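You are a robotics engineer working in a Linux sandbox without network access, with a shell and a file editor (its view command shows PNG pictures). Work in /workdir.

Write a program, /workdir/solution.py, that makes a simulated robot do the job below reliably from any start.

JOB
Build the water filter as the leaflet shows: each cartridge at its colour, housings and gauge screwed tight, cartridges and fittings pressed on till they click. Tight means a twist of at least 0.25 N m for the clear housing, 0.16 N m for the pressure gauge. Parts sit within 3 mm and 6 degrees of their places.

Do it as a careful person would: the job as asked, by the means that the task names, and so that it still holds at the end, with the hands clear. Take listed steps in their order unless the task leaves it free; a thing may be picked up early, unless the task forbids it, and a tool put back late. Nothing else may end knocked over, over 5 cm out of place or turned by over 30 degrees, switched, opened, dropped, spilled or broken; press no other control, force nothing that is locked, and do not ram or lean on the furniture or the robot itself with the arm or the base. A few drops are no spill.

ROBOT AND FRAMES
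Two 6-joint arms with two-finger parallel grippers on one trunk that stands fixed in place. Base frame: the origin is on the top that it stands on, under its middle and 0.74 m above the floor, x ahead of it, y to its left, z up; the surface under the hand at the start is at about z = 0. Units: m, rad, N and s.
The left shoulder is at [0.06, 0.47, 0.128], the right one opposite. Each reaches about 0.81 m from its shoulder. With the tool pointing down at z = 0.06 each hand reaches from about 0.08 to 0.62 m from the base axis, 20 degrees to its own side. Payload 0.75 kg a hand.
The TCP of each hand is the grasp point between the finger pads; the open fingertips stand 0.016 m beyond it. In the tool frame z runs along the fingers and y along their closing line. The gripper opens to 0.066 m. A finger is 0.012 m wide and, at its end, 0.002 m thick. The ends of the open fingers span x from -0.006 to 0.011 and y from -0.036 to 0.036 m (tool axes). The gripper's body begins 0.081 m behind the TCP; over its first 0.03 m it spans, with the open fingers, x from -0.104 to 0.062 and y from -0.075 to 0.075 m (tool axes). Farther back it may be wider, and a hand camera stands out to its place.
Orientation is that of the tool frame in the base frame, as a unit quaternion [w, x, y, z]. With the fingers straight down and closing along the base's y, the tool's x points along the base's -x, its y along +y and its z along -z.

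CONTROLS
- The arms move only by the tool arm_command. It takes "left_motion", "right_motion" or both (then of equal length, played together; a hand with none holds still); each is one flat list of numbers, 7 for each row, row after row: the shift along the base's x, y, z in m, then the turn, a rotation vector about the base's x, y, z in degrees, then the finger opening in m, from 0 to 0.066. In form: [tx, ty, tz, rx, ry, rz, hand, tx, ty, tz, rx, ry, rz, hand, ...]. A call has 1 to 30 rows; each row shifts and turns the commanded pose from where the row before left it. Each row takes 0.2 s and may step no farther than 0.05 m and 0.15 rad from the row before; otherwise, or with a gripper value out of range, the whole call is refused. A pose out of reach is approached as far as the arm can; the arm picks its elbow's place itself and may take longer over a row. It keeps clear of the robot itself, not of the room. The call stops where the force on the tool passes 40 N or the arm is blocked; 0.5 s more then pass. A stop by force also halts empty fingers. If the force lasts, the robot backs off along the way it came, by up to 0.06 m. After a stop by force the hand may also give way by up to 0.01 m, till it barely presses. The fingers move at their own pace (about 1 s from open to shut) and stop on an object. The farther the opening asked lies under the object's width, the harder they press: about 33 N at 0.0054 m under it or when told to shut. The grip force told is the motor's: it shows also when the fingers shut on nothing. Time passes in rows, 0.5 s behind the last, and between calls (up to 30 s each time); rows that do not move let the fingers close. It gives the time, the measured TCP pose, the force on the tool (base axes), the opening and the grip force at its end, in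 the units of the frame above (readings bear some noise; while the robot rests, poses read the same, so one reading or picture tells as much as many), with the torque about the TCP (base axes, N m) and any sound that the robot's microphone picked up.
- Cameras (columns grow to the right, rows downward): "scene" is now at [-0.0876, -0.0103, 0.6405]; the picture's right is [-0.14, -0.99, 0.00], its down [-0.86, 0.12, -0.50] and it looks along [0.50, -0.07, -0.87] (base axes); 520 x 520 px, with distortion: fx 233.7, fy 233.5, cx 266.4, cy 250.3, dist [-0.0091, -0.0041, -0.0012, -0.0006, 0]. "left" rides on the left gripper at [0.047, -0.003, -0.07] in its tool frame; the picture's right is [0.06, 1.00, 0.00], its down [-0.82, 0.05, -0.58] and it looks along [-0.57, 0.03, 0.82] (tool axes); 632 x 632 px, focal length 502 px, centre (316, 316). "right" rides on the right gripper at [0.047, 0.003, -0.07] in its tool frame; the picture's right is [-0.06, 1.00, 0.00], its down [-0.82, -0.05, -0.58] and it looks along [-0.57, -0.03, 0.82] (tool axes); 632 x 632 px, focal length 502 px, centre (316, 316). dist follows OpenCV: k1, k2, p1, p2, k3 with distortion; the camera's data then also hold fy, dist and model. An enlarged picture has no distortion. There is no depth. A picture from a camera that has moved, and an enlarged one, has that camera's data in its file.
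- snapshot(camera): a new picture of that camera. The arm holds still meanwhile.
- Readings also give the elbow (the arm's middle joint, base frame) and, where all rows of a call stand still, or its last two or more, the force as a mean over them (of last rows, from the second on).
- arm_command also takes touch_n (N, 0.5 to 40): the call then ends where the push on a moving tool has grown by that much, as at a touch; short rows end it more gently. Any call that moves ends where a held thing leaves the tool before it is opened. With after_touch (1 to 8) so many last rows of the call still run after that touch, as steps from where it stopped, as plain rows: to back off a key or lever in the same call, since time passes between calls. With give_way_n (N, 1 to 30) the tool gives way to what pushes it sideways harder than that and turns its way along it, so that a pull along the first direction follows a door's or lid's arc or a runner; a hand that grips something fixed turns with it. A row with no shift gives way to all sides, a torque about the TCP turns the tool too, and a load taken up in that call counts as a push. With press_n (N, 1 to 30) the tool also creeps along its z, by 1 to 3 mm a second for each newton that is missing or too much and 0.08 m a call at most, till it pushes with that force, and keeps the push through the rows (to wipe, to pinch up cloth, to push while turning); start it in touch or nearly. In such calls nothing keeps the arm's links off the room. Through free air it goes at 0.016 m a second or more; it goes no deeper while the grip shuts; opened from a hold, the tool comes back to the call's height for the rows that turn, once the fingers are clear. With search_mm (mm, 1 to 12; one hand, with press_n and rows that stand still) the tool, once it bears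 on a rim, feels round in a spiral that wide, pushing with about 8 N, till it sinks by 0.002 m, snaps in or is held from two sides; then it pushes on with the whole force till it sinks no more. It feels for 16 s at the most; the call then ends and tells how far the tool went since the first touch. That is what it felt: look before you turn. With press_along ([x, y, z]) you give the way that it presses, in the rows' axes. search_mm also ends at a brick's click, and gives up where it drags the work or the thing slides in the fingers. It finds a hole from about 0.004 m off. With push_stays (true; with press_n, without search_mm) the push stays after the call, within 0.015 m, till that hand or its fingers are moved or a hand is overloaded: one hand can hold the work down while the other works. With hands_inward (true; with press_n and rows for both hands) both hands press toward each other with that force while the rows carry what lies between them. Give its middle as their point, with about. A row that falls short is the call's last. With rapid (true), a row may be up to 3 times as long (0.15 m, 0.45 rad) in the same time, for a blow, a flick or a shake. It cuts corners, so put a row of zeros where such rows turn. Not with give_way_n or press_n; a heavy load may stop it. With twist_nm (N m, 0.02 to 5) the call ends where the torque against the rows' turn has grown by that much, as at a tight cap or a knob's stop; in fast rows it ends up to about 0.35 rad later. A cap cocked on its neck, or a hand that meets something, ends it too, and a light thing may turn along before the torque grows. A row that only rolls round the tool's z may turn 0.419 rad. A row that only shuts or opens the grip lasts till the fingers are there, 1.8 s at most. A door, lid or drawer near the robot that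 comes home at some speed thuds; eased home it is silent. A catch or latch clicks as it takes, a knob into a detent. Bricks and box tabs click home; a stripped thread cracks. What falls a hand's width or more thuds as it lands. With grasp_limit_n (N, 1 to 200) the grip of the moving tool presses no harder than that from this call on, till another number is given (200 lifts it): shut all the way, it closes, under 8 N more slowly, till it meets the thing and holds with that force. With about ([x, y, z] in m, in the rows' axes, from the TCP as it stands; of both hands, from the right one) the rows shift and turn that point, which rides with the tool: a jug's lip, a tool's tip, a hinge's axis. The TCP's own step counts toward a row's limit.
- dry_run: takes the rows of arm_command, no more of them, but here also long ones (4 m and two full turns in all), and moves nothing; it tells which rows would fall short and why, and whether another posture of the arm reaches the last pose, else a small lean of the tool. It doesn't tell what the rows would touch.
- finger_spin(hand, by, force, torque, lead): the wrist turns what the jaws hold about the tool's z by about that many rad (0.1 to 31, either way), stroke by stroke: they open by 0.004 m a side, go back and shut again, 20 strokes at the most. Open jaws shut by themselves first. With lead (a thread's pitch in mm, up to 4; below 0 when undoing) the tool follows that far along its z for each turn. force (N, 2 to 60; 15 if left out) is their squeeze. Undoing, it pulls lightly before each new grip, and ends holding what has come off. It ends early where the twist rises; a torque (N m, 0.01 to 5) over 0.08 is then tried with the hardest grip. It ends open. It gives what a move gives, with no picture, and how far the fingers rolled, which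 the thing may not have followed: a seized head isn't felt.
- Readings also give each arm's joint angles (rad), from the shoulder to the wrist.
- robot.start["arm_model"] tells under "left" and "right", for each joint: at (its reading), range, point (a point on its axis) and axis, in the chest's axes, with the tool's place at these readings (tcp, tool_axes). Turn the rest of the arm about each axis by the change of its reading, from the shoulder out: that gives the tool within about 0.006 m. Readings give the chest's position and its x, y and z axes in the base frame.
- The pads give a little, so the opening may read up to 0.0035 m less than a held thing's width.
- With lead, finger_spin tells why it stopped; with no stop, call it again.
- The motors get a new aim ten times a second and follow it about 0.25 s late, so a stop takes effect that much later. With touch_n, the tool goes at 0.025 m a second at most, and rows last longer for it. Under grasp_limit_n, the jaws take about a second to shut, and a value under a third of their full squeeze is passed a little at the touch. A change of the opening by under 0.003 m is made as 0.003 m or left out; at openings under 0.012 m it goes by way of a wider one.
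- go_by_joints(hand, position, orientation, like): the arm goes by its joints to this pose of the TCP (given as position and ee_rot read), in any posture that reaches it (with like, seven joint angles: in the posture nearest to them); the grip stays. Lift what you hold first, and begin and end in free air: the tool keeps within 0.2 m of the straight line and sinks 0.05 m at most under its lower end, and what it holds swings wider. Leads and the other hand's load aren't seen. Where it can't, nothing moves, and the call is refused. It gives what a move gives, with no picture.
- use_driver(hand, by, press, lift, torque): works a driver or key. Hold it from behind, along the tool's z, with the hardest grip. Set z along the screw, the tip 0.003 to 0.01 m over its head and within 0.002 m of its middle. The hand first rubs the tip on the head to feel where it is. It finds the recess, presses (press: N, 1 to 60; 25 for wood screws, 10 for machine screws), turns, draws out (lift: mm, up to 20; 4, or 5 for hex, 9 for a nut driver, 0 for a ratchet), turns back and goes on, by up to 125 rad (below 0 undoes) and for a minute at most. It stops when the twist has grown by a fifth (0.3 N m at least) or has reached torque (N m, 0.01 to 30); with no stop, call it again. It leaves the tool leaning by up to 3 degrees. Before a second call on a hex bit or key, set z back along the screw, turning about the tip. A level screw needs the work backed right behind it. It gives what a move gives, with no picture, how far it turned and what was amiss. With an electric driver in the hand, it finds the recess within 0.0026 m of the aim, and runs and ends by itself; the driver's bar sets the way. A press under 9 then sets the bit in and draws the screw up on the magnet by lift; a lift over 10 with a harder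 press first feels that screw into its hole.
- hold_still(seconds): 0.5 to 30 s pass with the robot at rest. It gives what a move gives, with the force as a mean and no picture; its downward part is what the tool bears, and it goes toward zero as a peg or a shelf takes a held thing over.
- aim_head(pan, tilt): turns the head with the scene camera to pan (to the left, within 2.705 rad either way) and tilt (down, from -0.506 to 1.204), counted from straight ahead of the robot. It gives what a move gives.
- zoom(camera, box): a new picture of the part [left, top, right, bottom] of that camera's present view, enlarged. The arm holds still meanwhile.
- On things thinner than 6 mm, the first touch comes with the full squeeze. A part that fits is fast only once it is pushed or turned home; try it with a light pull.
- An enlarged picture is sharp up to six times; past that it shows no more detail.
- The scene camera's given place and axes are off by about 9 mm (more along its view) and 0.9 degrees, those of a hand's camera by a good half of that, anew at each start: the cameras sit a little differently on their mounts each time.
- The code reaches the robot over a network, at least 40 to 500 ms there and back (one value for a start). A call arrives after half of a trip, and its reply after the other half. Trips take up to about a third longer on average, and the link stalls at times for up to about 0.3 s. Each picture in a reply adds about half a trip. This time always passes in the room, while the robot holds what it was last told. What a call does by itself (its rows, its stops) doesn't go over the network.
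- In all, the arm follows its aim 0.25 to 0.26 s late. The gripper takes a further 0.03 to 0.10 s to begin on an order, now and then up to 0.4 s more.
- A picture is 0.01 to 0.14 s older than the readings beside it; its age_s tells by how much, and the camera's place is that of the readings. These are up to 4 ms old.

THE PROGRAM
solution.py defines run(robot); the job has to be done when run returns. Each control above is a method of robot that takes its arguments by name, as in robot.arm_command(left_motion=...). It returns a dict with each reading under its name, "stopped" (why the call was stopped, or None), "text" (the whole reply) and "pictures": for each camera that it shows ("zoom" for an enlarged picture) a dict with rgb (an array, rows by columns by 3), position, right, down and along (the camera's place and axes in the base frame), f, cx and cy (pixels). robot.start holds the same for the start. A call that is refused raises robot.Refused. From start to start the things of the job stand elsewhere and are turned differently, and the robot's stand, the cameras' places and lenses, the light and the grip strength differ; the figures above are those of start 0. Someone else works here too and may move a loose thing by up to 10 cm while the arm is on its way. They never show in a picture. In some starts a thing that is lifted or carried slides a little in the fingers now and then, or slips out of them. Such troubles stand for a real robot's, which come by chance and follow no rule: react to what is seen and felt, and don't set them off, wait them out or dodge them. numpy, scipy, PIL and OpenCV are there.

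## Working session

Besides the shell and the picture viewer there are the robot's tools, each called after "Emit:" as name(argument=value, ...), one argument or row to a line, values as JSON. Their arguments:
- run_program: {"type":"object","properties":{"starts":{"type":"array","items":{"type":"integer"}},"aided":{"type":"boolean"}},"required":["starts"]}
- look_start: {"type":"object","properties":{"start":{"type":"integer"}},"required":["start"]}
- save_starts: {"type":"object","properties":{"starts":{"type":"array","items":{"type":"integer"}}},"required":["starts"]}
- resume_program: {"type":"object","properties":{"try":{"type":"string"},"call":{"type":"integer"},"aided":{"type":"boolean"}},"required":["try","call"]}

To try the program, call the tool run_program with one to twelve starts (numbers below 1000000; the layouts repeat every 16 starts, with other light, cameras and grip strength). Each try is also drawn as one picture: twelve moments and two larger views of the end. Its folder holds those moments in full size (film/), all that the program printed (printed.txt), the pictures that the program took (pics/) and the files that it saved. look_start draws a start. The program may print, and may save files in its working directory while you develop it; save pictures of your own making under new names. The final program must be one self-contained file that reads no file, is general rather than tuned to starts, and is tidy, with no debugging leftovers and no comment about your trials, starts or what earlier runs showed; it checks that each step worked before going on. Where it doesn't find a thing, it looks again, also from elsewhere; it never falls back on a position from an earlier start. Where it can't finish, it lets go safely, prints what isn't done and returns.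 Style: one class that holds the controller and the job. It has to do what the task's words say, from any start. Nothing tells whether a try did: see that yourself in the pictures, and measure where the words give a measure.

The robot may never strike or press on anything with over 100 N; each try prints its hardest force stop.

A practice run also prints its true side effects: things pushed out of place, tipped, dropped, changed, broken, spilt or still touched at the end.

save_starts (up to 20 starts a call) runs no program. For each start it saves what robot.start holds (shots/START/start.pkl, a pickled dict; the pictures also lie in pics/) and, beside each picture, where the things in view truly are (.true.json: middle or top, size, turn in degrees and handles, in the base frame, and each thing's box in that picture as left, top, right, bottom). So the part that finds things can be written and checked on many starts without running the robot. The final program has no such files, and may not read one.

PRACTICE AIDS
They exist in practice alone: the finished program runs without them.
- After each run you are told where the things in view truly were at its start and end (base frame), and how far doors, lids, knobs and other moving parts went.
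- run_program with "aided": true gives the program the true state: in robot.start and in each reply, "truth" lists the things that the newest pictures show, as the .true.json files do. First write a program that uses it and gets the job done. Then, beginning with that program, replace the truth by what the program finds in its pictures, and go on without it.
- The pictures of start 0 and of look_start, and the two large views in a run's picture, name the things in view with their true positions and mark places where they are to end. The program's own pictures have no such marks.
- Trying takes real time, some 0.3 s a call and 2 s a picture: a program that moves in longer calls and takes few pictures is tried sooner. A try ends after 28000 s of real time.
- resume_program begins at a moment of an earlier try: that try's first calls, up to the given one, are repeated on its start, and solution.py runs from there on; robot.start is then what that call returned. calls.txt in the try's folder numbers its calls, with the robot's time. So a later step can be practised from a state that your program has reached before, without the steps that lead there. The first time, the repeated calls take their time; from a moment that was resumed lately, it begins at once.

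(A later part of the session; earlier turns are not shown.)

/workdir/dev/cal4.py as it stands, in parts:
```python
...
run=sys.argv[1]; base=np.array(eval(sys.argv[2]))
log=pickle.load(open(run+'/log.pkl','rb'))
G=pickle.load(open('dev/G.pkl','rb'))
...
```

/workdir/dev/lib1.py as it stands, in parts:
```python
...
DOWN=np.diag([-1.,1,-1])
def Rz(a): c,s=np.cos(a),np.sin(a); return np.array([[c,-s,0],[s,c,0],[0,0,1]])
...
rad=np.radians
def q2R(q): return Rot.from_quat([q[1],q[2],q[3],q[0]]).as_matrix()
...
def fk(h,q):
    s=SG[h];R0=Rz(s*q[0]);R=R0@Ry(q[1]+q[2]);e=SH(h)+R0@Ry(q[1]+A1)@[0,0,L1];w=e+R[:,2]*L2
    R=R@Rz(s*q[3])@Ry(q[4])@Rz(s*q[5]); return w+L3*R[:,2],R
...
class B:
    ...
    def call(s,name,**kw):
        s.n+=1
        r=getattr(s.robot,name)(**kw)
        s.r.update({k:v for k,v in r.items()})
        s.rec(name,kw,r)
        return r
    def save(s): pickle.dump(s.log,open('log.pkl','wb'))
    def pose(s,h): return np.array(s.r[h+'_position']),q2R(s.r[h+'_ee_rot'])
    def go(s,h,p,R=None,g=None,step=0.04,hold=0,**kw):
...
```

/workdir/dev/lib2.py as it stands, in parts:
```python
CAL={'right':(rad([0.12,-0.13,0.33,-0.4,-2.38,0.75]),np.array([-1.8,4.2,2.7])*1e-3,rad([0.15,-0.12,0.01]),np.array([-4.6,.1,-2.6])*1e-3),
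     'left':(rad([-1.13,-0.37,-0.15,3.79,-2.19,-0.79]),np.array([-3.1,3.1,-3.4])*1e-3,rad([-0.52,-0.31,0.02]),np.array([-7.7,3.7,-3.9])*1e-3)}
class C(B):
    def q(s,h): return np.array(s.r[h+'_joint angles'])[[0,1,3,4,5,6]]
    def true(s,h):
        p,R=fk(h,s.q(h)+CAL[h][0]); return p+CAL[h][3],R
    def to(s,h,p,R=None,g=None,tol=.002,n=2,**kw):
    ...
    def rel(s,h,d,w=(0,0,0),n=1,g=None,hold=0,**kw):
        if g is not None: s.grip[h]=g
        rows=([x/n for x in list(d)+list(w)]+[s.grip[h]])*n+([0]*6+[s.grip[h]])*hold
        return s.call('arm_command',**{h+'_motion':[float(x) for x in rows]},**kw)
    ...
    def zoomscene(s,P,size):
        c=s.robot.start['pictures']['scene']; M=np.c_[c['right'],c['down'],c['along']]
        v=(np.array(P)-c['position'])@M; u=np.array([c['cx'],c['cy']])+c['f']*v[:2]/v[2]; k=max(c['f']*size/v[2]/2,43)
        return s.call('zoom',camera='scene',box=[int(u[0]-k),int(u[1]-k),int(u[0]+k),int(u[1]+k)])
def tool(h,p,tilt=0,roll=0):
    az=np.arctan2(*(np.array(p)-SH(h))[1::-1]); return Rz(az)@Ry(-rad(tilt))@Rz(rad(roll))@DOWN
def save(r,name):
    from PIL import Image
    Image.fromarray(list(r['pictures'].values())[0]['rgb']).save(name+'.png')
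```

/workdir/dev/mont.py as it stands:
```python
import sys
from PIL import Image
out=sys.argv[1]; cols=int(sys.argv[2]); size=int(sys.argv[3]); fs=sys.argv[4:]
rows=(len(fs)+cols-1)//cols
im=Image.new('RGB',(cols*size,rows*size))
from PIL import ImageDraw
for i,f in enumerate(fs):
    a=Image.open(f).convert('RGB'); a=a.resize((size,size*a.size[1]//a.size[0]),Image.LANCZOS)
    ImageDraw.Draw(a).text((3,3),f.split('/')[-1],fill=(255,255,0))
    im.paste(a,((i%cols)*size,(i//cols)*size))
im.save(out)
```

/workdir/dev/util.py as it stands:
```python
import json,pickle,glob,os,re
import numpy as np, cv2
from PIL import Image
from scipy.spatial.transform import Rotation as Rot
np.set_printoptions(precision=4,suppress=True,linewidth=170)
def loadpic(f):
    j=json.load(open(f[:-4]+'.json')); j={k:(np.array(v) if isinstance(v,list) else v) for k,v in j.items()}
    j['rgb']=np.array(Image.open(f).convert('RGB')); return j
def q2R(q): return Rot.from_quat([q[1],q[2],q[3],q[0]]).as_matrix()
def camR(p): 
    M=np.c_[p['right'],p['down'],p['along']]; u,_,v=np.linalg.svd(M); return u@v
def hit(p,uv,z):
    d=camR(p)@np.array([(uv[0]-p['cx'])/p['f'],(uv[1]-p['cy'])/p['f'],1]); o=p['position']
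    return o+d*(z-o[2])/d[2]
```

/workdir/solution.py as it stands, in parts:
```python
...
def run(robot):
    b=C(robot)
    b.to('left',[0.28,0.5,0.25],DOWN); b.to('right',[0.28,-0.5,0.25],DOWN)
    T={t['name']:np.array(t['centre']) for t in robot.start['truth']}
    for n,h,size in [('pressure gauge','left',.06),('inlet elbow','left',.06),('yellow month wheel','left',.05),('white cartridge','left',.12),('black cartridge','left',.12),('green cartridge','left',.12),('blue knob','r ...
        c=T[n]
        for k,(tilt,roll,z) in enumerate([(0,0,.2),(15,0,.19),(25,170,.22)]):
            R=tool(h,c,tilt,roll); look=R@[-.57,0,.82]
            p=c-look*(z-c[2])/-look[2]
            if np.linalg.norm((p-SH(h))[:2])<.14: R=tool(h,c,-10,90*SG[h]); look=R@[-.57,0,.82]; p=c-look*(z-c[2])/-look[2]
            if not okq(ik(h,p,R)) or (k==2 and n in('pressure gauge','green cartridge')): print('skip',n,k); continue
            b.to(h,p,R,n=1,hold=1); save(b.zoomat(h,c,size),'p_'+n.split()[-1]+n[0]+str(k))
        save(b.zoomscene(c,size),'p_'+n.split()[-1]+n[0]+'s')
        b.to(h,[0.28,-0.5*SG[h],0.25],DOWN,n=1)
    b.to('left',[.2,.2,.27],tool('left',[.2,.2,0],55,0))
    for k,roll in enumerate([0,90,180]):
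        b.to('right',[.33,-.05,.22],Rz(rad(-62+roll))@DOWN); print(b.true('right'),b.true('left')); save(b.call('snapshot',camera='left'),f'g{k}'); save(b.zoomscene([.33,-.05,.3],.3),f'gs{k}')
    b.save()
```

Emit:
run_program(
  starts=[4],
  aided=true,
)

```text
start 4: the program ran to its end; ended at 93 s after 78 calls; force stops 0; side effects: none; picture: runs/007_start4/film.png
truly, at the start (base frame, m): red seal ring middle [0.54, -0.013, 0.015], turned -93.0 degrees; red seal ring middle [0.536, -0.084, 0.015], turned -93.0 degrees; red seal ring middle [0.531, -0.156, 0.015], turned -93.0 degrees; white cartridge middle [0.331, 0.273, 0.044], turned -148.0 degrees; clear housing middle [0.207, -0.241, 0.064], turned -25.0 degrees; black cartridge middle [0.256, 0.207, 0.044], turned -44.0 degrees; clear housing middle [0.26, -0.343, 0.064], turned -61.0 degrees; green cartridge middle [0.445, 0.196, 0.044], turned 124.0 degrees; clear housing middle [0.498, -0.248, 0.064], turned -87.0 degrees; inlet elbow middle [0.207, 0.397, 0.018], turned -48.0 degrees; blue knob middle [0.425, -0.465, 0.014], turned -32.0 degrees; swan neck spout middle [0.393, -0.311, 0.07], turned 117.0 degrees; yellow month wheel middle [0.185, 0.296, 0.007], turned -155.0 degrees; pressure gauge middle [0.479, 0.384, 0.017], turned -106.0 degrees; filter base middle [0.365, -0.05, 0.035], turned -90.0 degrees; ring rest middle [0.536, -0.084, 0.006], turned -93.0 degrees
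truly, at the end (base frame, m): red seal ring middle [0.54, -0.013, 0.015], turned -93.0 degrees; red seal ring middle [0.536, -0.084, 0.015], turned -93.0 degrees; red seal ring middle [0.531, -0.156, 0.015], turned -93.0 degrees; white cartridge middle [0.331, 0.273, 0.044], turned -148.0 degrees; clear housing middle [0.207, -0.241, 0.064], turned -25.0 degrees; black cartridge middle [0.256, 0.207, 0.044], turned -44.0 degrees; clear housing middle [0.26, -0.343, 0.064], turned -61.0 degrees; green cartridge middle [0.445, 0.196, 0.044], turned 124.0 degrees; clear housing middle [0.498, -0.248, 0.064], turned -87.0 degrees; inlet elbow middle [0.207, 0.397, 0.018], turned -48.0 degrees; blue knob middle [0.425, -0.465, 0.014], turned -32.0 degrees; swan neck spout middle [0.393, -0.311, 0.07], turned 117.0 degrees; yellow month wheel middle [0.185, 0.296, 0.007], turned -155.0 degrees; pressure gauge middle [0.479, 0.384, 0.017], turned -106.0 degrees; filter base middle [0.365, -0.05, 0.035], turned -90.0 degrees; ring rest middle [0.536, -0.084, 0.006], turned -93.0 degrees
skip pressure gauge 2
skip inlet elbow 2
skip yellow month wheel 2
skip white cartridge 2
skip black cartridge 2
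skip green cartridge 2
skip blue knob 2
skip swan neck spout 2
skip clear housing 2
skip red seal ring 2
(array([ 0.3303, -0.049 ,  0.2201]), array([[-0.47  ,  0.8827, -0.0019],
       [ 0.8826,  0.47  , -0.0064],
       [-0.0047, -0.0046, -1.    ]])) (array([0.1996, 0.1996, 0.2662]), array([[-0.2607,  0.892 ,  0.3692],
       [ 0.5167,  0.452 , -0.7271],
       [-0.8155,  0.0013, -0.5787]]))
(array([ 0.3333, -0.0485,  0.2076]), array([[-0.8804, -0.4739, -0.0186],
       [-0.4736,  0.8806, -0.0157],
       [ 0.0238, -0.005 , -0.9997]])) (array([0.1994, 0.1992, 0.2671]), array([[-0.2593,  0.8925,  0.3691],
       [ 0.5156,  0.4511, -0.7285],
       [-0.8167,  0.0014, -0.5771]]))
(array([ 0.333 , -0.0494,  0.2141]), array([[ 0.4686, -0.8834, -0.0052],
       [-0.8834, -0.4686, -0.0114],
       [ 0.0076,  0.0099, -0.9999]])) (array([0.1995, 0.1991, 0.2676]), array([[-0.2589,  0.8925,  0.3694],
       [ 0.5148,  0.4511, -0.729 ],
       [-0.8172,  0.0014, -0.5763]]))
```

```bash
cd /workdir/runs/007_start4; ls p_*; python3 ../../dev/mont.py ../../dev/a.png 4 400 p_gauge* p_elbow* p_wheel* p_knob*; python3 ../../dev/mont.py ../../dev/b.png 5 330 p_cart* p_spout* p_hous* p_ring*;  python3 ../../dev/mont.py ../../dev/c.png 3 520 g?.png gs?.png
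```

```text
p_cartridgeb0.png
p_cartridgeb1.png
p_cartridgebs.png
p_cartridgeg0.png
p_cartridgeg1.png
p_cartridgegs.png
p_cartridgew0.png
p_cartridgew1.png
p_cartridgews.png
p_elbowi0.png
p_elbowi1.png
p_elbowis.png
p_gaugep0.png
p_gaugep1.png
p_gaugeps.png
p_housingc0.png
p_housingc1.png
p_housingcs.png
p_knobb0.png
p_knobb1.png
p_knobbs.png
p_ringr0.png
p_ringr1.png
p_ringrs.png
p_spouts0.png
p_spouts1.png
p_spoutss.png
p_wheely0.png
p_wheely1.png
p_wheelys.png
```

View /workdir/dev/a.png

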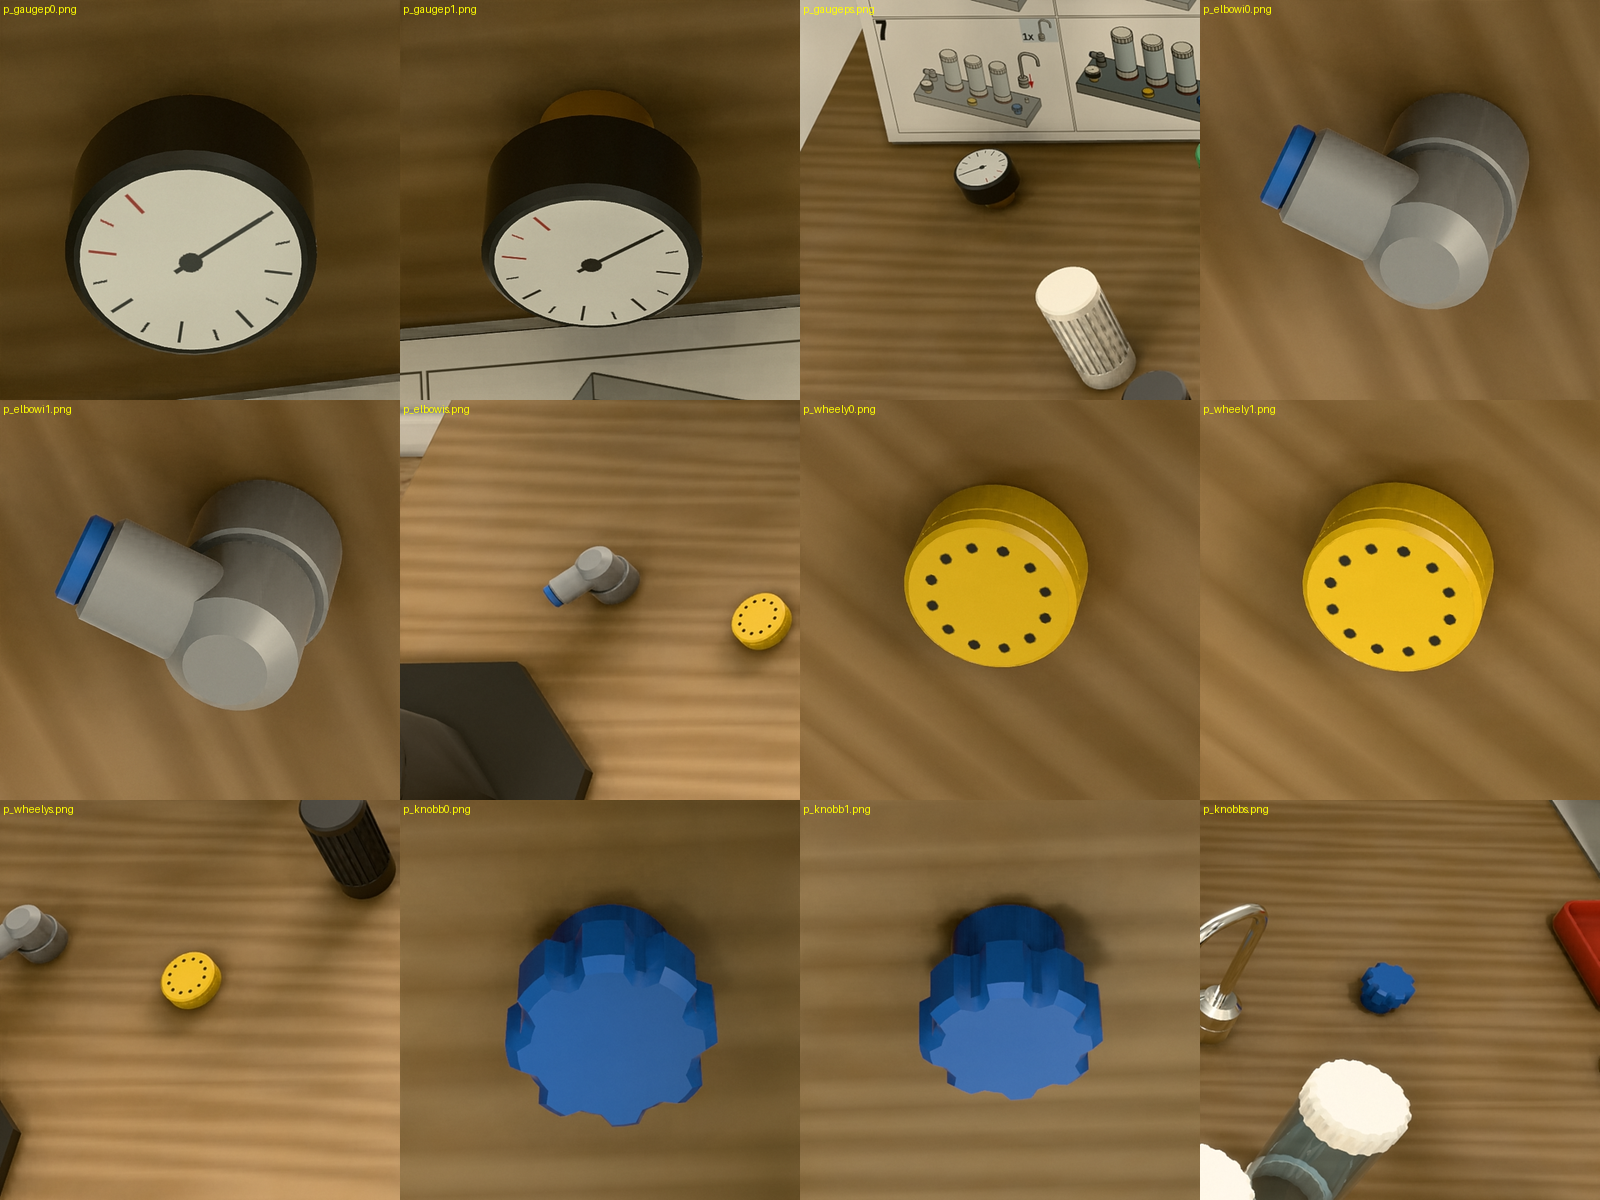

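View /workdir/dev/b.png

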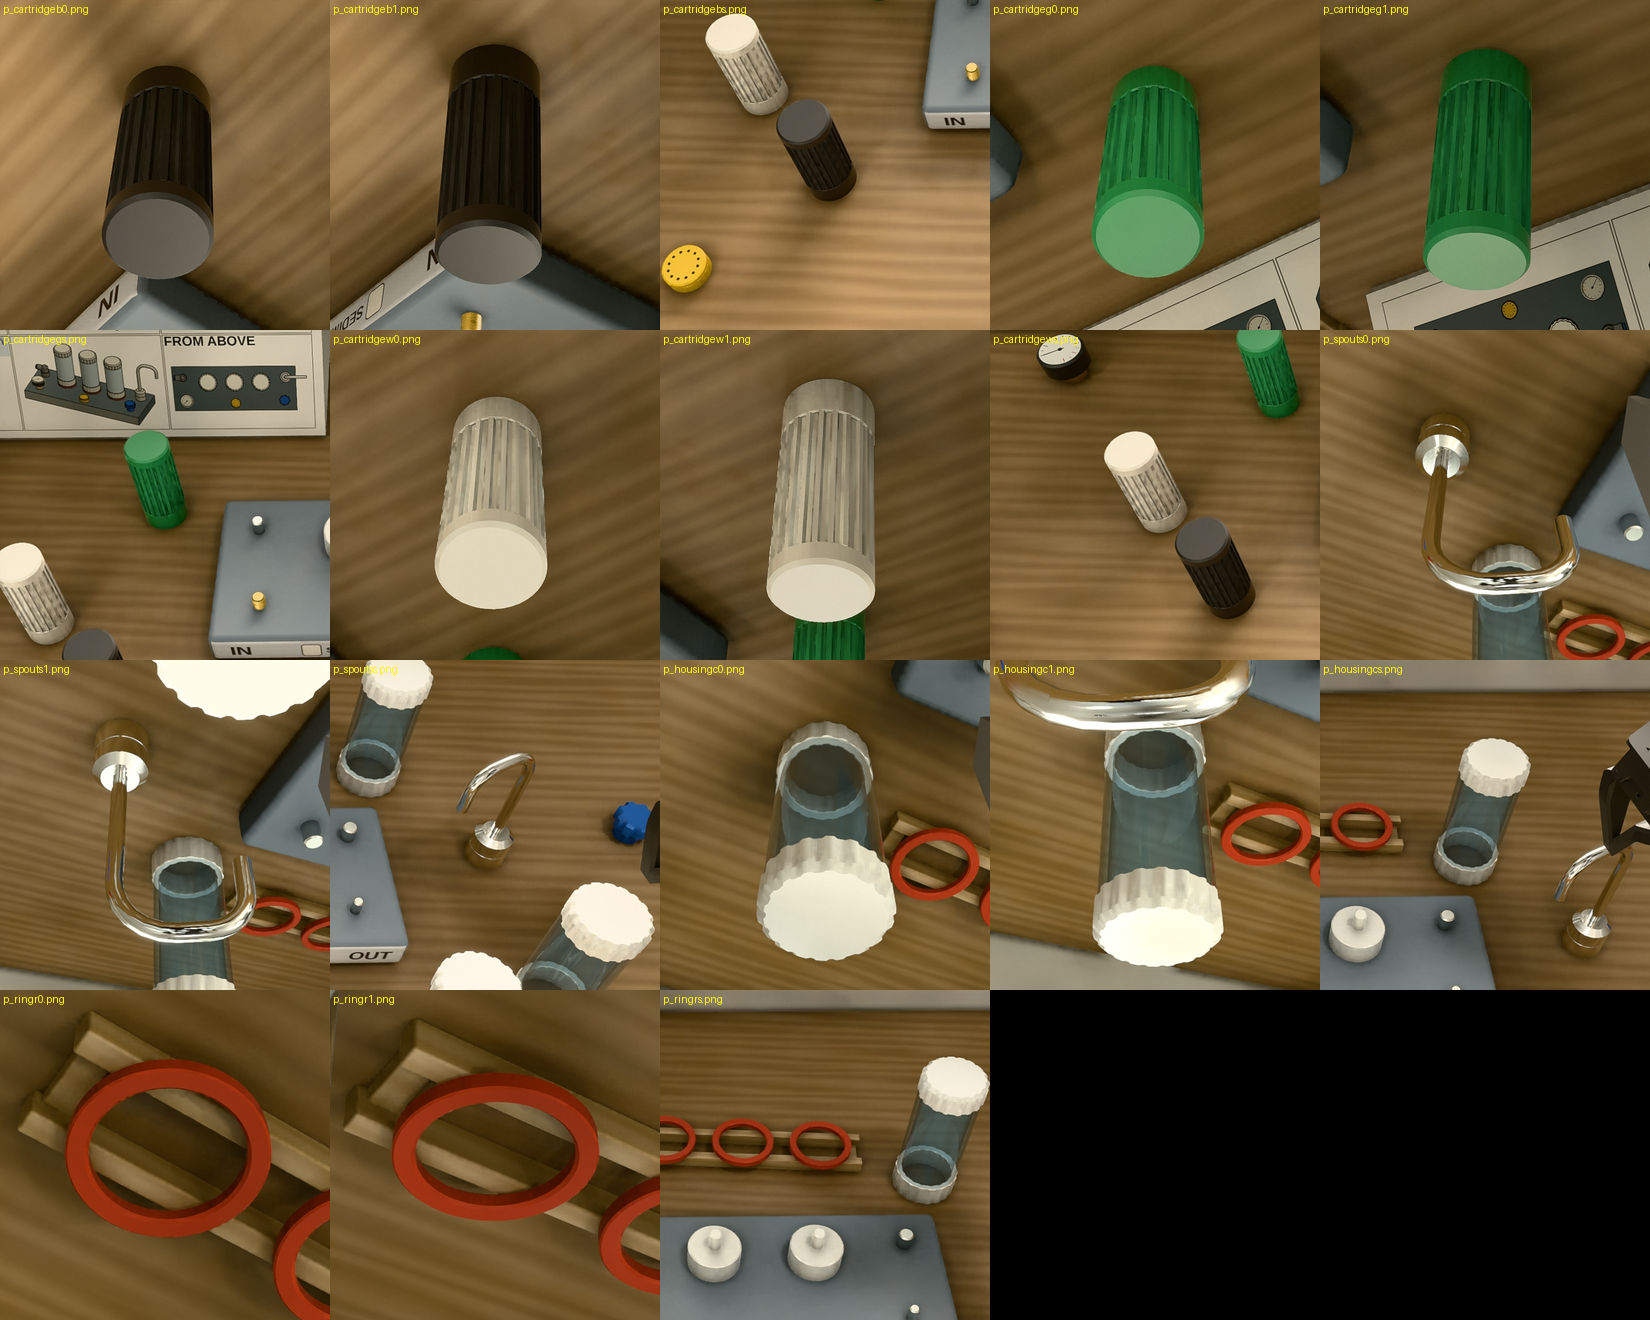

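View /workdir/dev/c.png

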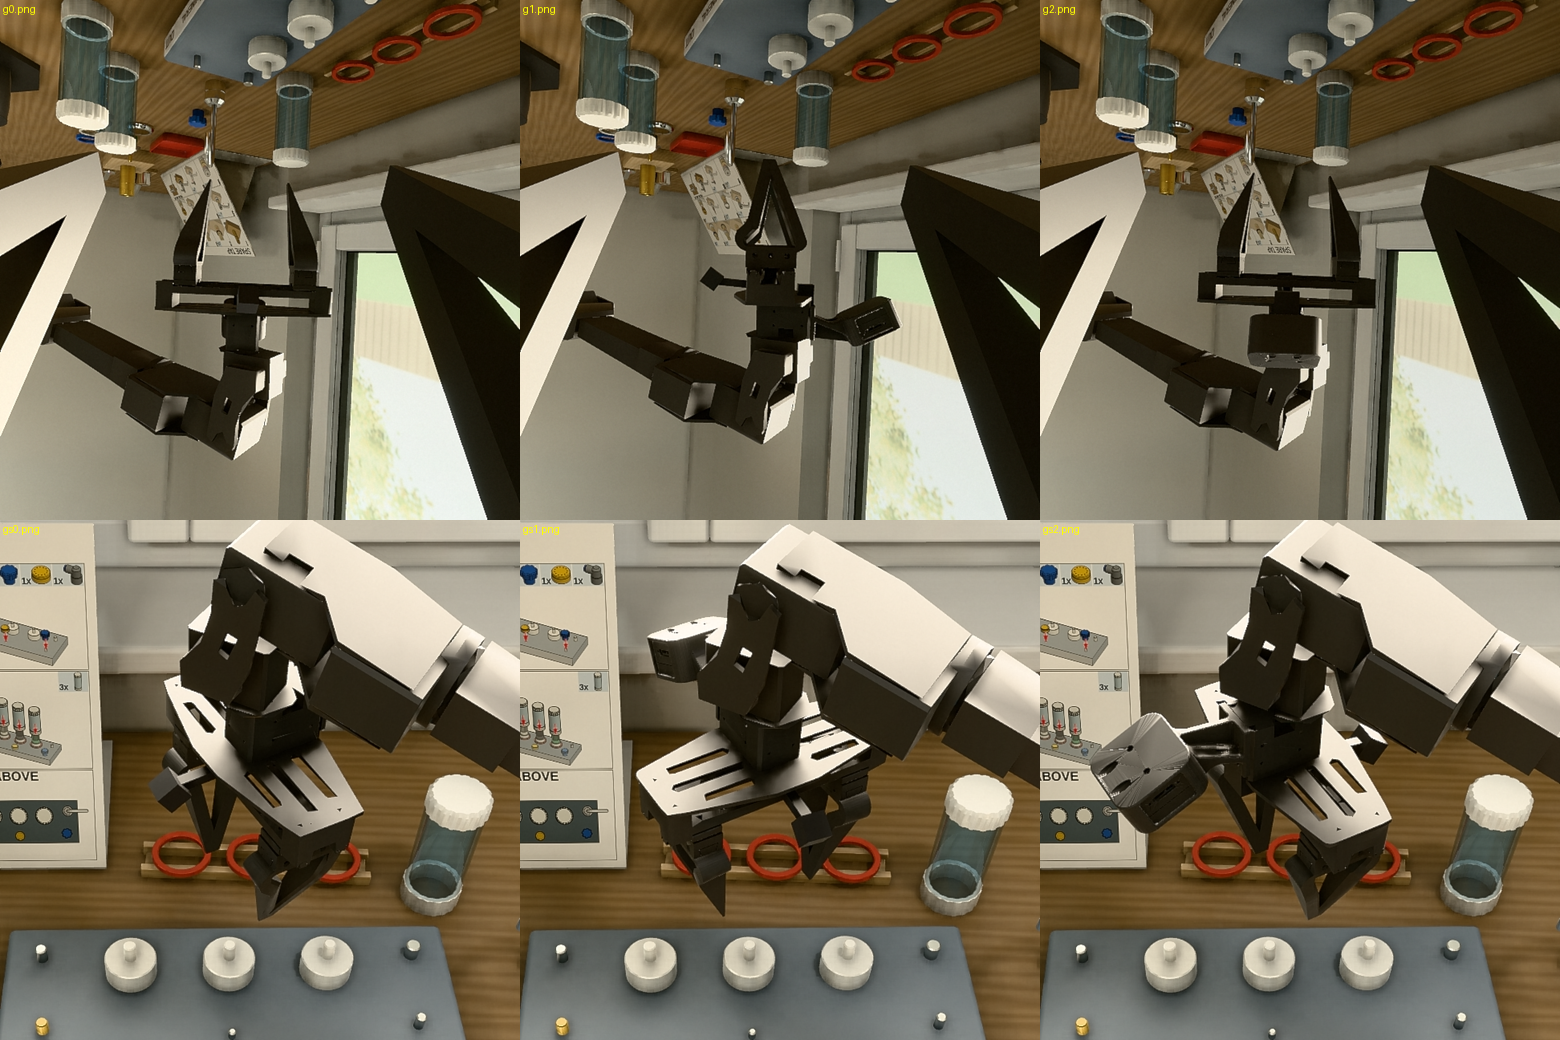

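```bash
cd /workdir/dev; cat > meas.py <<'E'
from util import *
from lib1 import *
exec(open('lib2.py').read())
run='../runs/007_start4'
log=pickle.load(open(run+'/log.pkl','rb'))
def truecam(h,st,pic):
    q=np.array(st[h+'_joint angles'])[[0,1,3,4,5,6]];pr,Rr=np.array(st[h+'_position']),q2R(st[h+'_ee_rot'])
    p0,R0=fk(h,q);p1,R1=fk(h,q+CAL[h][0]);Rt=R1@R0.T@Rr;pt=p1+pr-p0+CAL[h][3]
    return pt+Rt@(Rr.T@(pic['position']-pr)+CAL[h][1]),Rt@Rot.from_rotvec(CAL[h][2]).as_matrix()@Rr.T@camR(pic)
def truetool(h,st):
    p,R=fk(h,np.array(st[h+'_joint angles'])[[0,1,3,4,5,6]]+CAL[h][0]);return p+CAL[h][3],R
def rect(rgb,p,R,pic,o,a,b,xr,yr,k):
    X,Y=np.meshgrid(np.arange(xr[0]*k,xr[1]*k)/k,np.arange(yr[1]*k,yr[0]*k,-1)/k)
    P=o+X[...,None]*a*1e-3+Y[...,None]*b*1e-3;q=(P-p)@R
    im=cv2.remap(rgb,(q[...,0]/q[...,2]*pic['f']+pic['cx']).astype('f4'),(q[...,1]/q[...,2]*pic['f']+pic['cy']).astype('f4'),cv2.INTER_CUBIC)
    im=(255*(im/255)**.6).astype('u1');ov=im.copy()
    for x in range(xr[0],xr[1],10): cv2.line(ov,((x-xr[0])*k,0),((x-xr[0])*k,9999),(0,255,255),1); x%20==0 and cv2.putText(im,str(x),((x-xr[0])*k,12),0,.4,(255,0,0))
    for y in range(yr[0],yr[1],10): cv2.line(ov,(0,(yr[1]-y)*k),(9999,(yr[1]-y)*k),(0,255,255),1); cv2.putText(im,str(y),(0,(yr[1]-y)*k),0,.4,(255,0,0))
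    return cv2.addWeighted(im,.75,ov,.25,0)
if __name__=='__main__':
    st={};ims=[]
    for n,name,kw,d in log:
        st.update(d)
        if name=='snapshot' and len(ims)<2:
            pic=d['pictures']['left'];p,R=truecam('left',st,pic);o,T=truetool('right',st)
            ims.append(rect(np.array(Image.open(f'{run}/g{len(ims)}.png')),p,R,pic,o,T[:,1-len(ims)],-T[:,2],(-110,110),(-30,240),3))
    Image.fromarray(np.hstack(ims)).save('a.png')
E
python3 meas.py
```

```text
(no output)
```

View /workdir/dev/a.png

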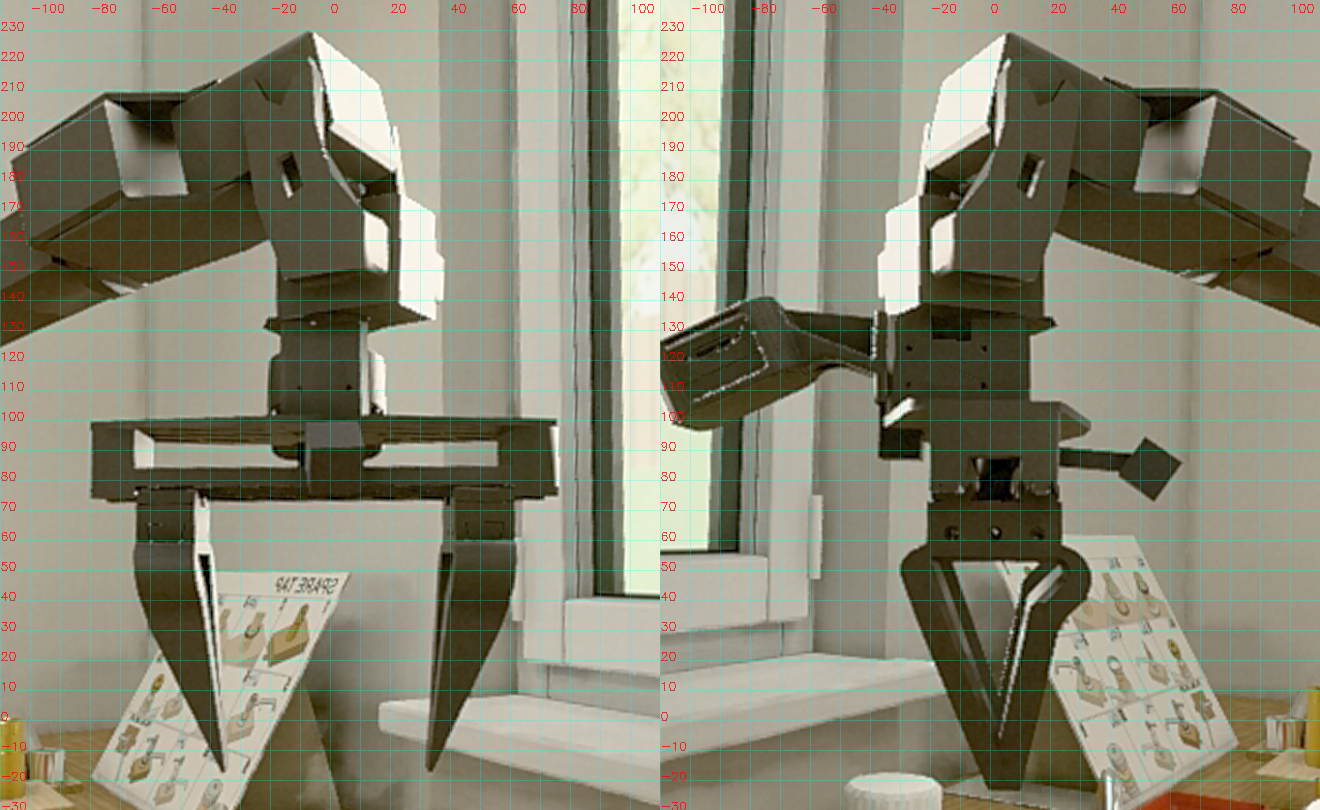

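```bash
cd /workdir
cat > dev/lib3.py <<'E'
def show(b,h,tag,name=None):
    p,R=b.true(h)
    ex=[l for l in b.r['text'].split('\n') if not l.startswith(('t:','left_','right_','chest','head pan','left joints','right joints'))]
    print(tag,'t',b.r['t'],(p*1000).round(1),'F',b.r[h+'_ft_force'],'w',b.r[h+'_grip_width'],b.r[h+'_grip_force'],'|'.join(ex)[:400])
    b.r['text']=''
def truth(b,h,name,tag):
    r=b.call('snapshot',camera=h); save(r,f'{b.n:03d}_{tag}')
    print('   truth',tag,[(t['centre'],t['yaw'],t['tilt']) for t in r['truth'] if t['name']==name])
def pick(b,h,c,z,R,op,name,**kw):
    c=np.array([c[0],c[1],z])
    b.to(h,[c[0],c[1],max(.17,z+.06)],R,g=op,n=1); b.to(h,c-R[:,2]*.04,R); b.to(h,c-R[:,2]*.012,R,step=.015,n=1); b.to(h,c,R,step=.006,tol=.0015,n=3); show(b,h,'at')
    b.rel(h,[0,0,0],g=0,**kw); show(b,h,'shut'); truth(b,h,name,'shut')
    b.rel(h,[0,0,.05],n=3); truth(b,h,name,'lift')
    return c
E
cat dev/lib1.py dev/lib2.py dev/lib3.py > solution.py; cat >> solution.py <<'E'
def run(robot):
    b=C(robot)
    b.to('right',[0.28,-0.5,0.25],DOWN)
    T={t['name']:t for t in robot.start['truth']}
    base=np.array([.365,-.05,0])
    for name,h,z,op,seat,top in [('pressure gauge','left',.030,.06,(-.036,.152),.043),('inlet elbow','left',.022,.05,(.037,.158),.044),('yellow month wheel','left',.019,.05,(-.044,0),.037),('blue knob','right',.026,.055,(-.036,-.152),.043)]:
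        c=np.array(T[name]['centre']); tgt=base+[*seat,0]
        R=tool(h,c,0,0); R2=tool(h,tgt,0,0)
        if 'elbow' in name:
            a=rad(T[name]['yaw']); d=np.array([-np.sin(a),np.cos(a),0]); print('elbow yaw',T[name]['yaw'])
            a=rad(132); d=np.array([np.cos(a),np.sin(a),0]); c=c-d*.0075; R=Rz(a+np.pi)@DOWN; R2=Rz(rad(-90))@DOWN
        if 'wheel' in name: R=tool(h,c,15,0); R2=tool(h,tgt,15,0)
        pick(b,h,c,z,R,op,name)
        b.to(h,[c[0],c[1],.16],R,n=1); b.to(h,tgt+[0,0,.15],R2,n=1); b.to(h,tgt+[0,0,top+z+.02],R2); b.to(h,tgt+[0,0,top+z+.006],R2,step=.006,tol=.001,n=3); show(b,h,'over'); truth(b,h,name,'over')
        b.rel(h,[0,0,-.03],n=10,touch_n=5); show(b,h,'touch'); truth(b,h,name,'touch')
        if 'gauge' in name:
            b.rel(h,[0,0,0],n=5,press_n=8,search_mm=4); show(b,h,'search'); truth(b,h,name,'search')
            for k in range(3):
                b.call('finger_spin',hand=h,by=12,force=30,torque=.2,lead=1.5); show(b,h,'spin'); truth(b,h,name,'spin')
        else:
            b.rel(h,[0,0,0],n=5,press_n=22,search_mm=4,press_along=[0,0,-1]); show(b,h,'search'); truth(b,h,name,'search')
        b.rel(h,[0,0,0],g=op); show(b,h,'open')
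        b.to(h,tgt+[0,0,.16],R2,n=1); truth(b,h,name,'end')
        if name=='yellow month wheel': b.to('left',[0.28,0.5,0.25],DOWN)
    b.save()
E
```

```text
(no output)
```

Emit:
run_program(
  starts=[4],
  aided=true,
)

```text
start 4: the program ran to its end; ended at 243 s after 107 calls; force stops 0; side effects: none; picture: runs/008_start4/film.png
truly, at the start (base frame, m): red seal ring middle [0.54, -0.013, 0.015], turned -93.0 degrees; red seal ring middle [0.536, -0.084, 0.015], turned -93.0 degrees; red seal ring middle [0.531, -0.156, 0.015], turned -93.0 degrees; white cartridge middle [0.331, 0.273, 0.044], turned -148.0 degrees; clear housing middle [0.207, -0.241, 0.064], turned -25.0 degrees; black cartridge middle [0.256, 0.207, 0.044], turned -44.0 degrees; clear housing middle [0.26, -0.343, 0.064], turned -61.0 degrees; green cartridge middle [0.445, 0.196, 0.044], turned 124.0 degrees; clear housing middle [0.498, -0.248, 0.064], turned -87.0 degrees; inlet elbow middle [0.207, 0.397, 0.018], turned -48.0 degrees; blue knob middle [0.425, -0.465, 0.014], turned -32.0 degrees; swan neck spout middle [0.393, -0.311, 0.07], turned 117.0 degrees; yellow month wheel middle [0.185, 0.296, 0.007], turned -155.0 degrees; pressure gauge middle [0.479, 0.384, 0.017], turned -106.0 degrees; filter base middle [0.365, -0.05, 0.035], turned -90.0 degrees; ring rest middle [0.536, -0.084, 0.006], turned -93.0 degrees
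truly, at the end (base frame, m): red seal ring middle [0.54, -0.013, 0.015], turned -93.0 degrees; red seal ring middle [0.536, -0.084, 0.015], turned -93.0 degrees; red seal ring middle [0.531, -0.156, 0.015], turned -93.0 degrees; white cartridge middle [0.331, 0.273, 0.044], turned -148.0 degrees; clear housing middle [0.207, -0.241, 0.064], turned -25.0 degrees; black cartridge middle [0.256, 0.207, 0.044], turned -44.0 degrees; clear housing middle [0.26, -0.343, 0.064], turned -61.0 degrees; green cartridge middle [0.445, 0.196, 0.044], turned 124.0 degrees; clear housing middle [0.498, -0.248, 0.064], turned -87.0 degrees; inlet elbow middle [0.4, 0.116, 0.052], turned -91.0 degrees; blue knob middle [0.327, -0.202, 0.047], turned 12.0 degrees; swan neck spout middle [0.393, -0.311, 0.07], turned 117.0 degrees; yellow month wheel middle [0.319, -0.05, 0.04], turned -164.0 degrees; pressure gauge middle [0.327, 0.102, 0.05], turned -147.0 degrees; filter base middle [0.365, -0.05, 0.035], turned -90.0 degrees; ring rest middle [0.536, -0.084, 0.006], turned -93.0 degrees
ce the first touch: [-0.0003, -0.0006, -0.0068]|stopped in row 5 (left hand): it sank and bears again, or is held from two sides; the commanded pose is now the measured one
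   truth search [([0.401, 0.113, 0.059], -92.0, 10)]
open t 177.4 [401.9 107.9  60.1] F [1.4, -1.3, 0.4] w 0.05 0.0 
   truth end [([0.4, 0.116, 0.052], -91.0, 0)]
at t 186.8 [185.6 296.3  18.4] F [0.0, -0.9, 1.4] w 0.05 0.0 
shut t 188.1 [185.4 296.5  18. ] F [1.2, -1.1, 5.2] w 0.0288 28.3 
   truth shut [([0.185, 0.295, 0.007], -155.0, 0)]
   truth lift [([0.181, 0.298, 0.051], -156.0, 1)]
over t 199.1 [321.6 -48.5  59.9] F [-2.5, 4.8, -0.3] w 0.0288 29.2 
   truth over [([0.321, -0.05, 0.049], -164.0, 0)]
touch t 201.2 [322.5 -50.3  57. ] F [0.6, -0.8, 2.0] w 0.0288 28.7 stopped in row 5 (left hand): the force on the tool changed by as much as was asked; the commanded pose now lies on the row's line, as far along as the tool got
   truth touch [([0.322, -0.052, 0.048], -164.0, 1)]
search t 206.7 [320.2 -48.5  48.7] F [0.8, -1.3, -5.5] w 0.0288 29.2 the left tool went since the first touch: [-0.0015, 0.0009, -0.0083]|heard: snap|stopped in row 5 (left hand): it sank and bears again, or is held from two sides; the commanded pose is now the measured one
   truth search [([0.319, -0.05, 0.04], -164.0, 0)]
open t 208.4 [319.6 -47.3  47.7] F [-2.0, 3.8, -0.4] w 0.0498 0.1 
   truth end [([0.319, -0.05, 0.04], -164.0, 0)]
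at t 222.2 [ 424.9 -466.1   23.5] F [1.6, 0.2, 0.8] w 0.055 0.1 
shut t 223.4 [ 424.1 -466.1   23.1] F [0.6, 0.4, 1.1] w 0.0325 29.0 
   truth shut [([0.425, -0.466, 0.014], -32.0, 0)]
   truth lift [([0.42, -0.466, 0.055], -32.0, 1)]
over t 232.1 [ 329.7 -202.3   74.6] F [1.1, 0.3, 1.5] w 0.0325 29.0 
   truth over [([0.33, -0.2, 0.065], 12.0, 1)]
touch t 234.1 [ 328.8 -202.9   69.4] F [-0.3, -0.4, -0.1] w 0.0325 29.1 stopped in row 4 (right hand): the force on the tool changed by as much as was asked; the commanded pose now lies on the row's line, as far along as the tool got
   truth touch [([0.329, -0.201, 0.06], 12.0, 1)]
search t 240.4 [ 327.1 -204.2   55.8] F [-1.3, -0.1, -3.2] w 0.0323 28.9 the right tool went since the first touch: [-0.0026, -0.0017, -0.0142]|heard: snap|stopped in row 5 (right hand): it sank and bears again, or is held from two sides; the commanded pose is now the measured one
   truth search [([0.327, -0.202, 0.047], 12.0, 0)]
open t 241.9 [ 326.3 -204.8   55.7] F [-2.0, -2.2, -1.3] w 0.0553 0.0 
   truth end [([0.327, -0.202, 0.047], 12.0, 0)]
```

```bash
cd /workdir/runs/008_start4; cat printed.txt | cut -c1-600;  python3 ../../dev/mont.py ../../dev/a.png 6 270 [0-9]*.png
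```

```text
at t 9.6 [479.1 383.   29.8] F [1.3, -1.1, 2.3] w 0.06 0.0 
shut t 10.8 [479.4 383.3  29. ] F [0.0, -0.2, 5.6] w 0.0385 29.1 
   truth shut [([0.479, 0.383, 0.017], -107.0, 0)]
   truth lift [([0.474, 0.383, 0.053], -107.0, 2)]
over t 21.1 [327.4 101.5  77.2] F [0.6, -1.2, 0.9] w 0.0385 29.3 
   truth over [([0.327, 0.101, 0.067], -149.0, 0)]
touch t 23.2 [328.  102.3  69.9] F [-0.6, 1.0, 0.3] w 0.0385 29.3 stopped in row 5 (left hand): the force on the tool changed by as much as was asked; the commanded pose now lies on the row's line, as far along as the tool got
   truth touch [([0.328, 0.101, 0.061], -149.0, 0)]
search t 41.5 [327.6 103.7  64. ] F [1.7, -0.3, 7.4] w 0.0385 28.7 the left tool went since the first touch: [-0.0002, 0.0003, -0.0005]
   truth search [([0.327, 0.102, 0.055], -149.0, 0)]
spin t 85.1 [328.8 101.8  62. ] F [-0.5, -0.7, 0.2] w 0.0585 0.1 fingers rolled: 12.008|strokes: 5
   truth spin [([0.327, 0.102, 0.052], -116.0, 0)]
spin t 131.6 [328.5 102.4  53.8] F [-0.5, 0.4, 0.7] w 0.0585 0.0 fingers rolled: 6.545|strokes: 5|stopped: the twist at the wrist rose to the torque asked for
   truth spin [([0.327, 0.102, 0.05], -140.0, 0)]
spin t 144.4 [328.9 101.9  54.4] F [-0.4, 0.3, -0.2] w 0.0585 0.0 fingers rolled: 0.0|strokes: 2|stopped: the twist at the wrist rose to the torque asked for
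   truth spin [([0.327, 0.102, 0.05], -147.0, 0)]
open t 145.8 [328.9 101.9  54.4] F [0.0, 1.2, -0.5] w 0.0585 0.0 
   truth end [([0.327, 0.102, 0.05], -147.0, 0)]
elbow yaw -48.0
at t 154.3 [211.3 391.7  22.1] F [-0.5, -0.5, 1.0] w 0.0505 0.2 
shut t 155.5 [211.2 391.3  21.8] F [-0.6, -0.5, 4.9] w 0.024 28.6 
   truth shut [([0.205, 0.396, 0.018], -50.0, 0)]
   truth lift [([0.2, 0.399, 0.062], -50.0, 1)]
over t 166.5 [401.2 108.2  67.2] F [0.3, 0.7, -1.1] w 0.024 29.4 
   truth over [([0.4, 0.115, 0.064], -92.0, 0)]
touch t 168.5 [401.2 108.2  67.7] F [-1.4, 1.7, -0.1] w 0.024 29.7 stopped in row 4 (left hand): the force on the tool changed by as much as was asked; the commanded pose now lies on the row's line, as far along as the tool got
   truth touch [([0.4, 0.115, 0.064], -92.0, 0)]
search t 175.7 [402.1 107.6  60.7] F [1.3, -2.1, 2.9] w 0.024 28.7 the left tool went since the first touch: [-0.0003, -0.0006, -0.0068]|stopped in row 5 (left hand): it sank and bears again, or is held from two sides; the commanded pose is now the measured one
   truth search [([0.401, 0.113, 0.059], -92.0, 10)]
open t 177.4 [401.9 107.9  60.1] F [1.4, -1.3, 0.4] w 0.05 0.0 
   truth end [([0.4, 0.116, 0.052], -91.0, 0)]
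at t 186.8 [185.6 296.3  18.4] F [0.0, -0.9, 1.4] w 0.05 0.0 
shut t 188.1 [185.4 296.5  18. ] F [1.2, -1.1, 5.2] w 0.0288 28.3 
   truth shut [([0.185, 0.295, 0.007], -155.0, 0)]
   truth lift [([0.181, 0.298, 0.051], -156.0, 1)]
over t 199.1 [321.6 -48.5  59.9] F [-2.5, 4.8, -0.3] w 0.0288 29.2 
   truth over [([0.321, -0.05, 0.049], -164.0, 0)]
touch t 201.2 [322.5 -50.3  57. ] F [0.6, -0.8, 2.0] w 0.0288 28.7 stopped in row 5 (left hand): the force on the tool changed by as much as was asked; the commanded pose now lies on the row's line, as far along as the tool got
   truth touch [([0.322, -0.052, 0.048], -164.0, 1)]
search t 206.7 [320.2 -48.5  48.7] F [0.8, -1.3, -5.5] w 0.0288 29.2 the left tool went since the first touch: [-0.0015, 0.0009, -0.0083]|heard: snap|stopped in row 5 (left hand): it sank and bears again, or is held from two sides; the commanded pose is now the measured one
   truth search [([0.319, -0.05, 0.04], -164.0, 0)]
open t 208.4 [319.6 -47.3  47.7] F [-2.0, 3.8, -0.4] w 0.0498 0.1 
   truth end [([0.319, -0.05, 0.04], -164.0, 0)]
at t 222.2 [ 424.9 -466.1   23.5] F [1.6, 0.2, 0.8] w 0.055 0.1 
shut t 223.4 [ 424.1 -466.1   23.1] F [0.6, 0.4, 1.1] w 0.0325 29.0 
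   truth shut [([0.425, -0.466, 0.014], -32.0, 0)]
   truth lift [([0.42, -0.466, 0.055], -32.0, 1)]
over t 232.1 [ 329.7 -202.3   74.6] F [1.1, 0.3, 1.5] w 0.0325 29.0 
   truth over [([0.33, -0.2, 0.065], 12.0, 1)]
touch t 234.1 [ 328.8 -202.9   69.4] F [-0.3, -0.4, -0.1] w 0.0325 29.1 stopped in row 4 (right hand): the force on the tool changed by as much as was asked; the commanded pose now lies on the row's line, as far along as the tool got
   truth touch [([0.329, -0.201, 0.06], 12.0, 1)]
search t 240.4 [ 327.1 -204.2   55.8] F [-1.3, -0.1, -3.2] w 0.0323 28.9 the right tool went since the first touch: [-0.0026, -0.0017, -0.0142]|heard: snap|stopped in row 5 (right hand): it sank and bears again, or is held from two sides; the commanded pose is now the measured one
   truth search [([0.327, -0.202, 0.047], 12.0, 0)]
open t 241.9 [ 326.3 -204.8   55.7] F [-2.0, -2.2, -1.3] w 0.0553 0.0 
   truth end [([0.327, -0.202, 0.047], 12.0, 0)]
```

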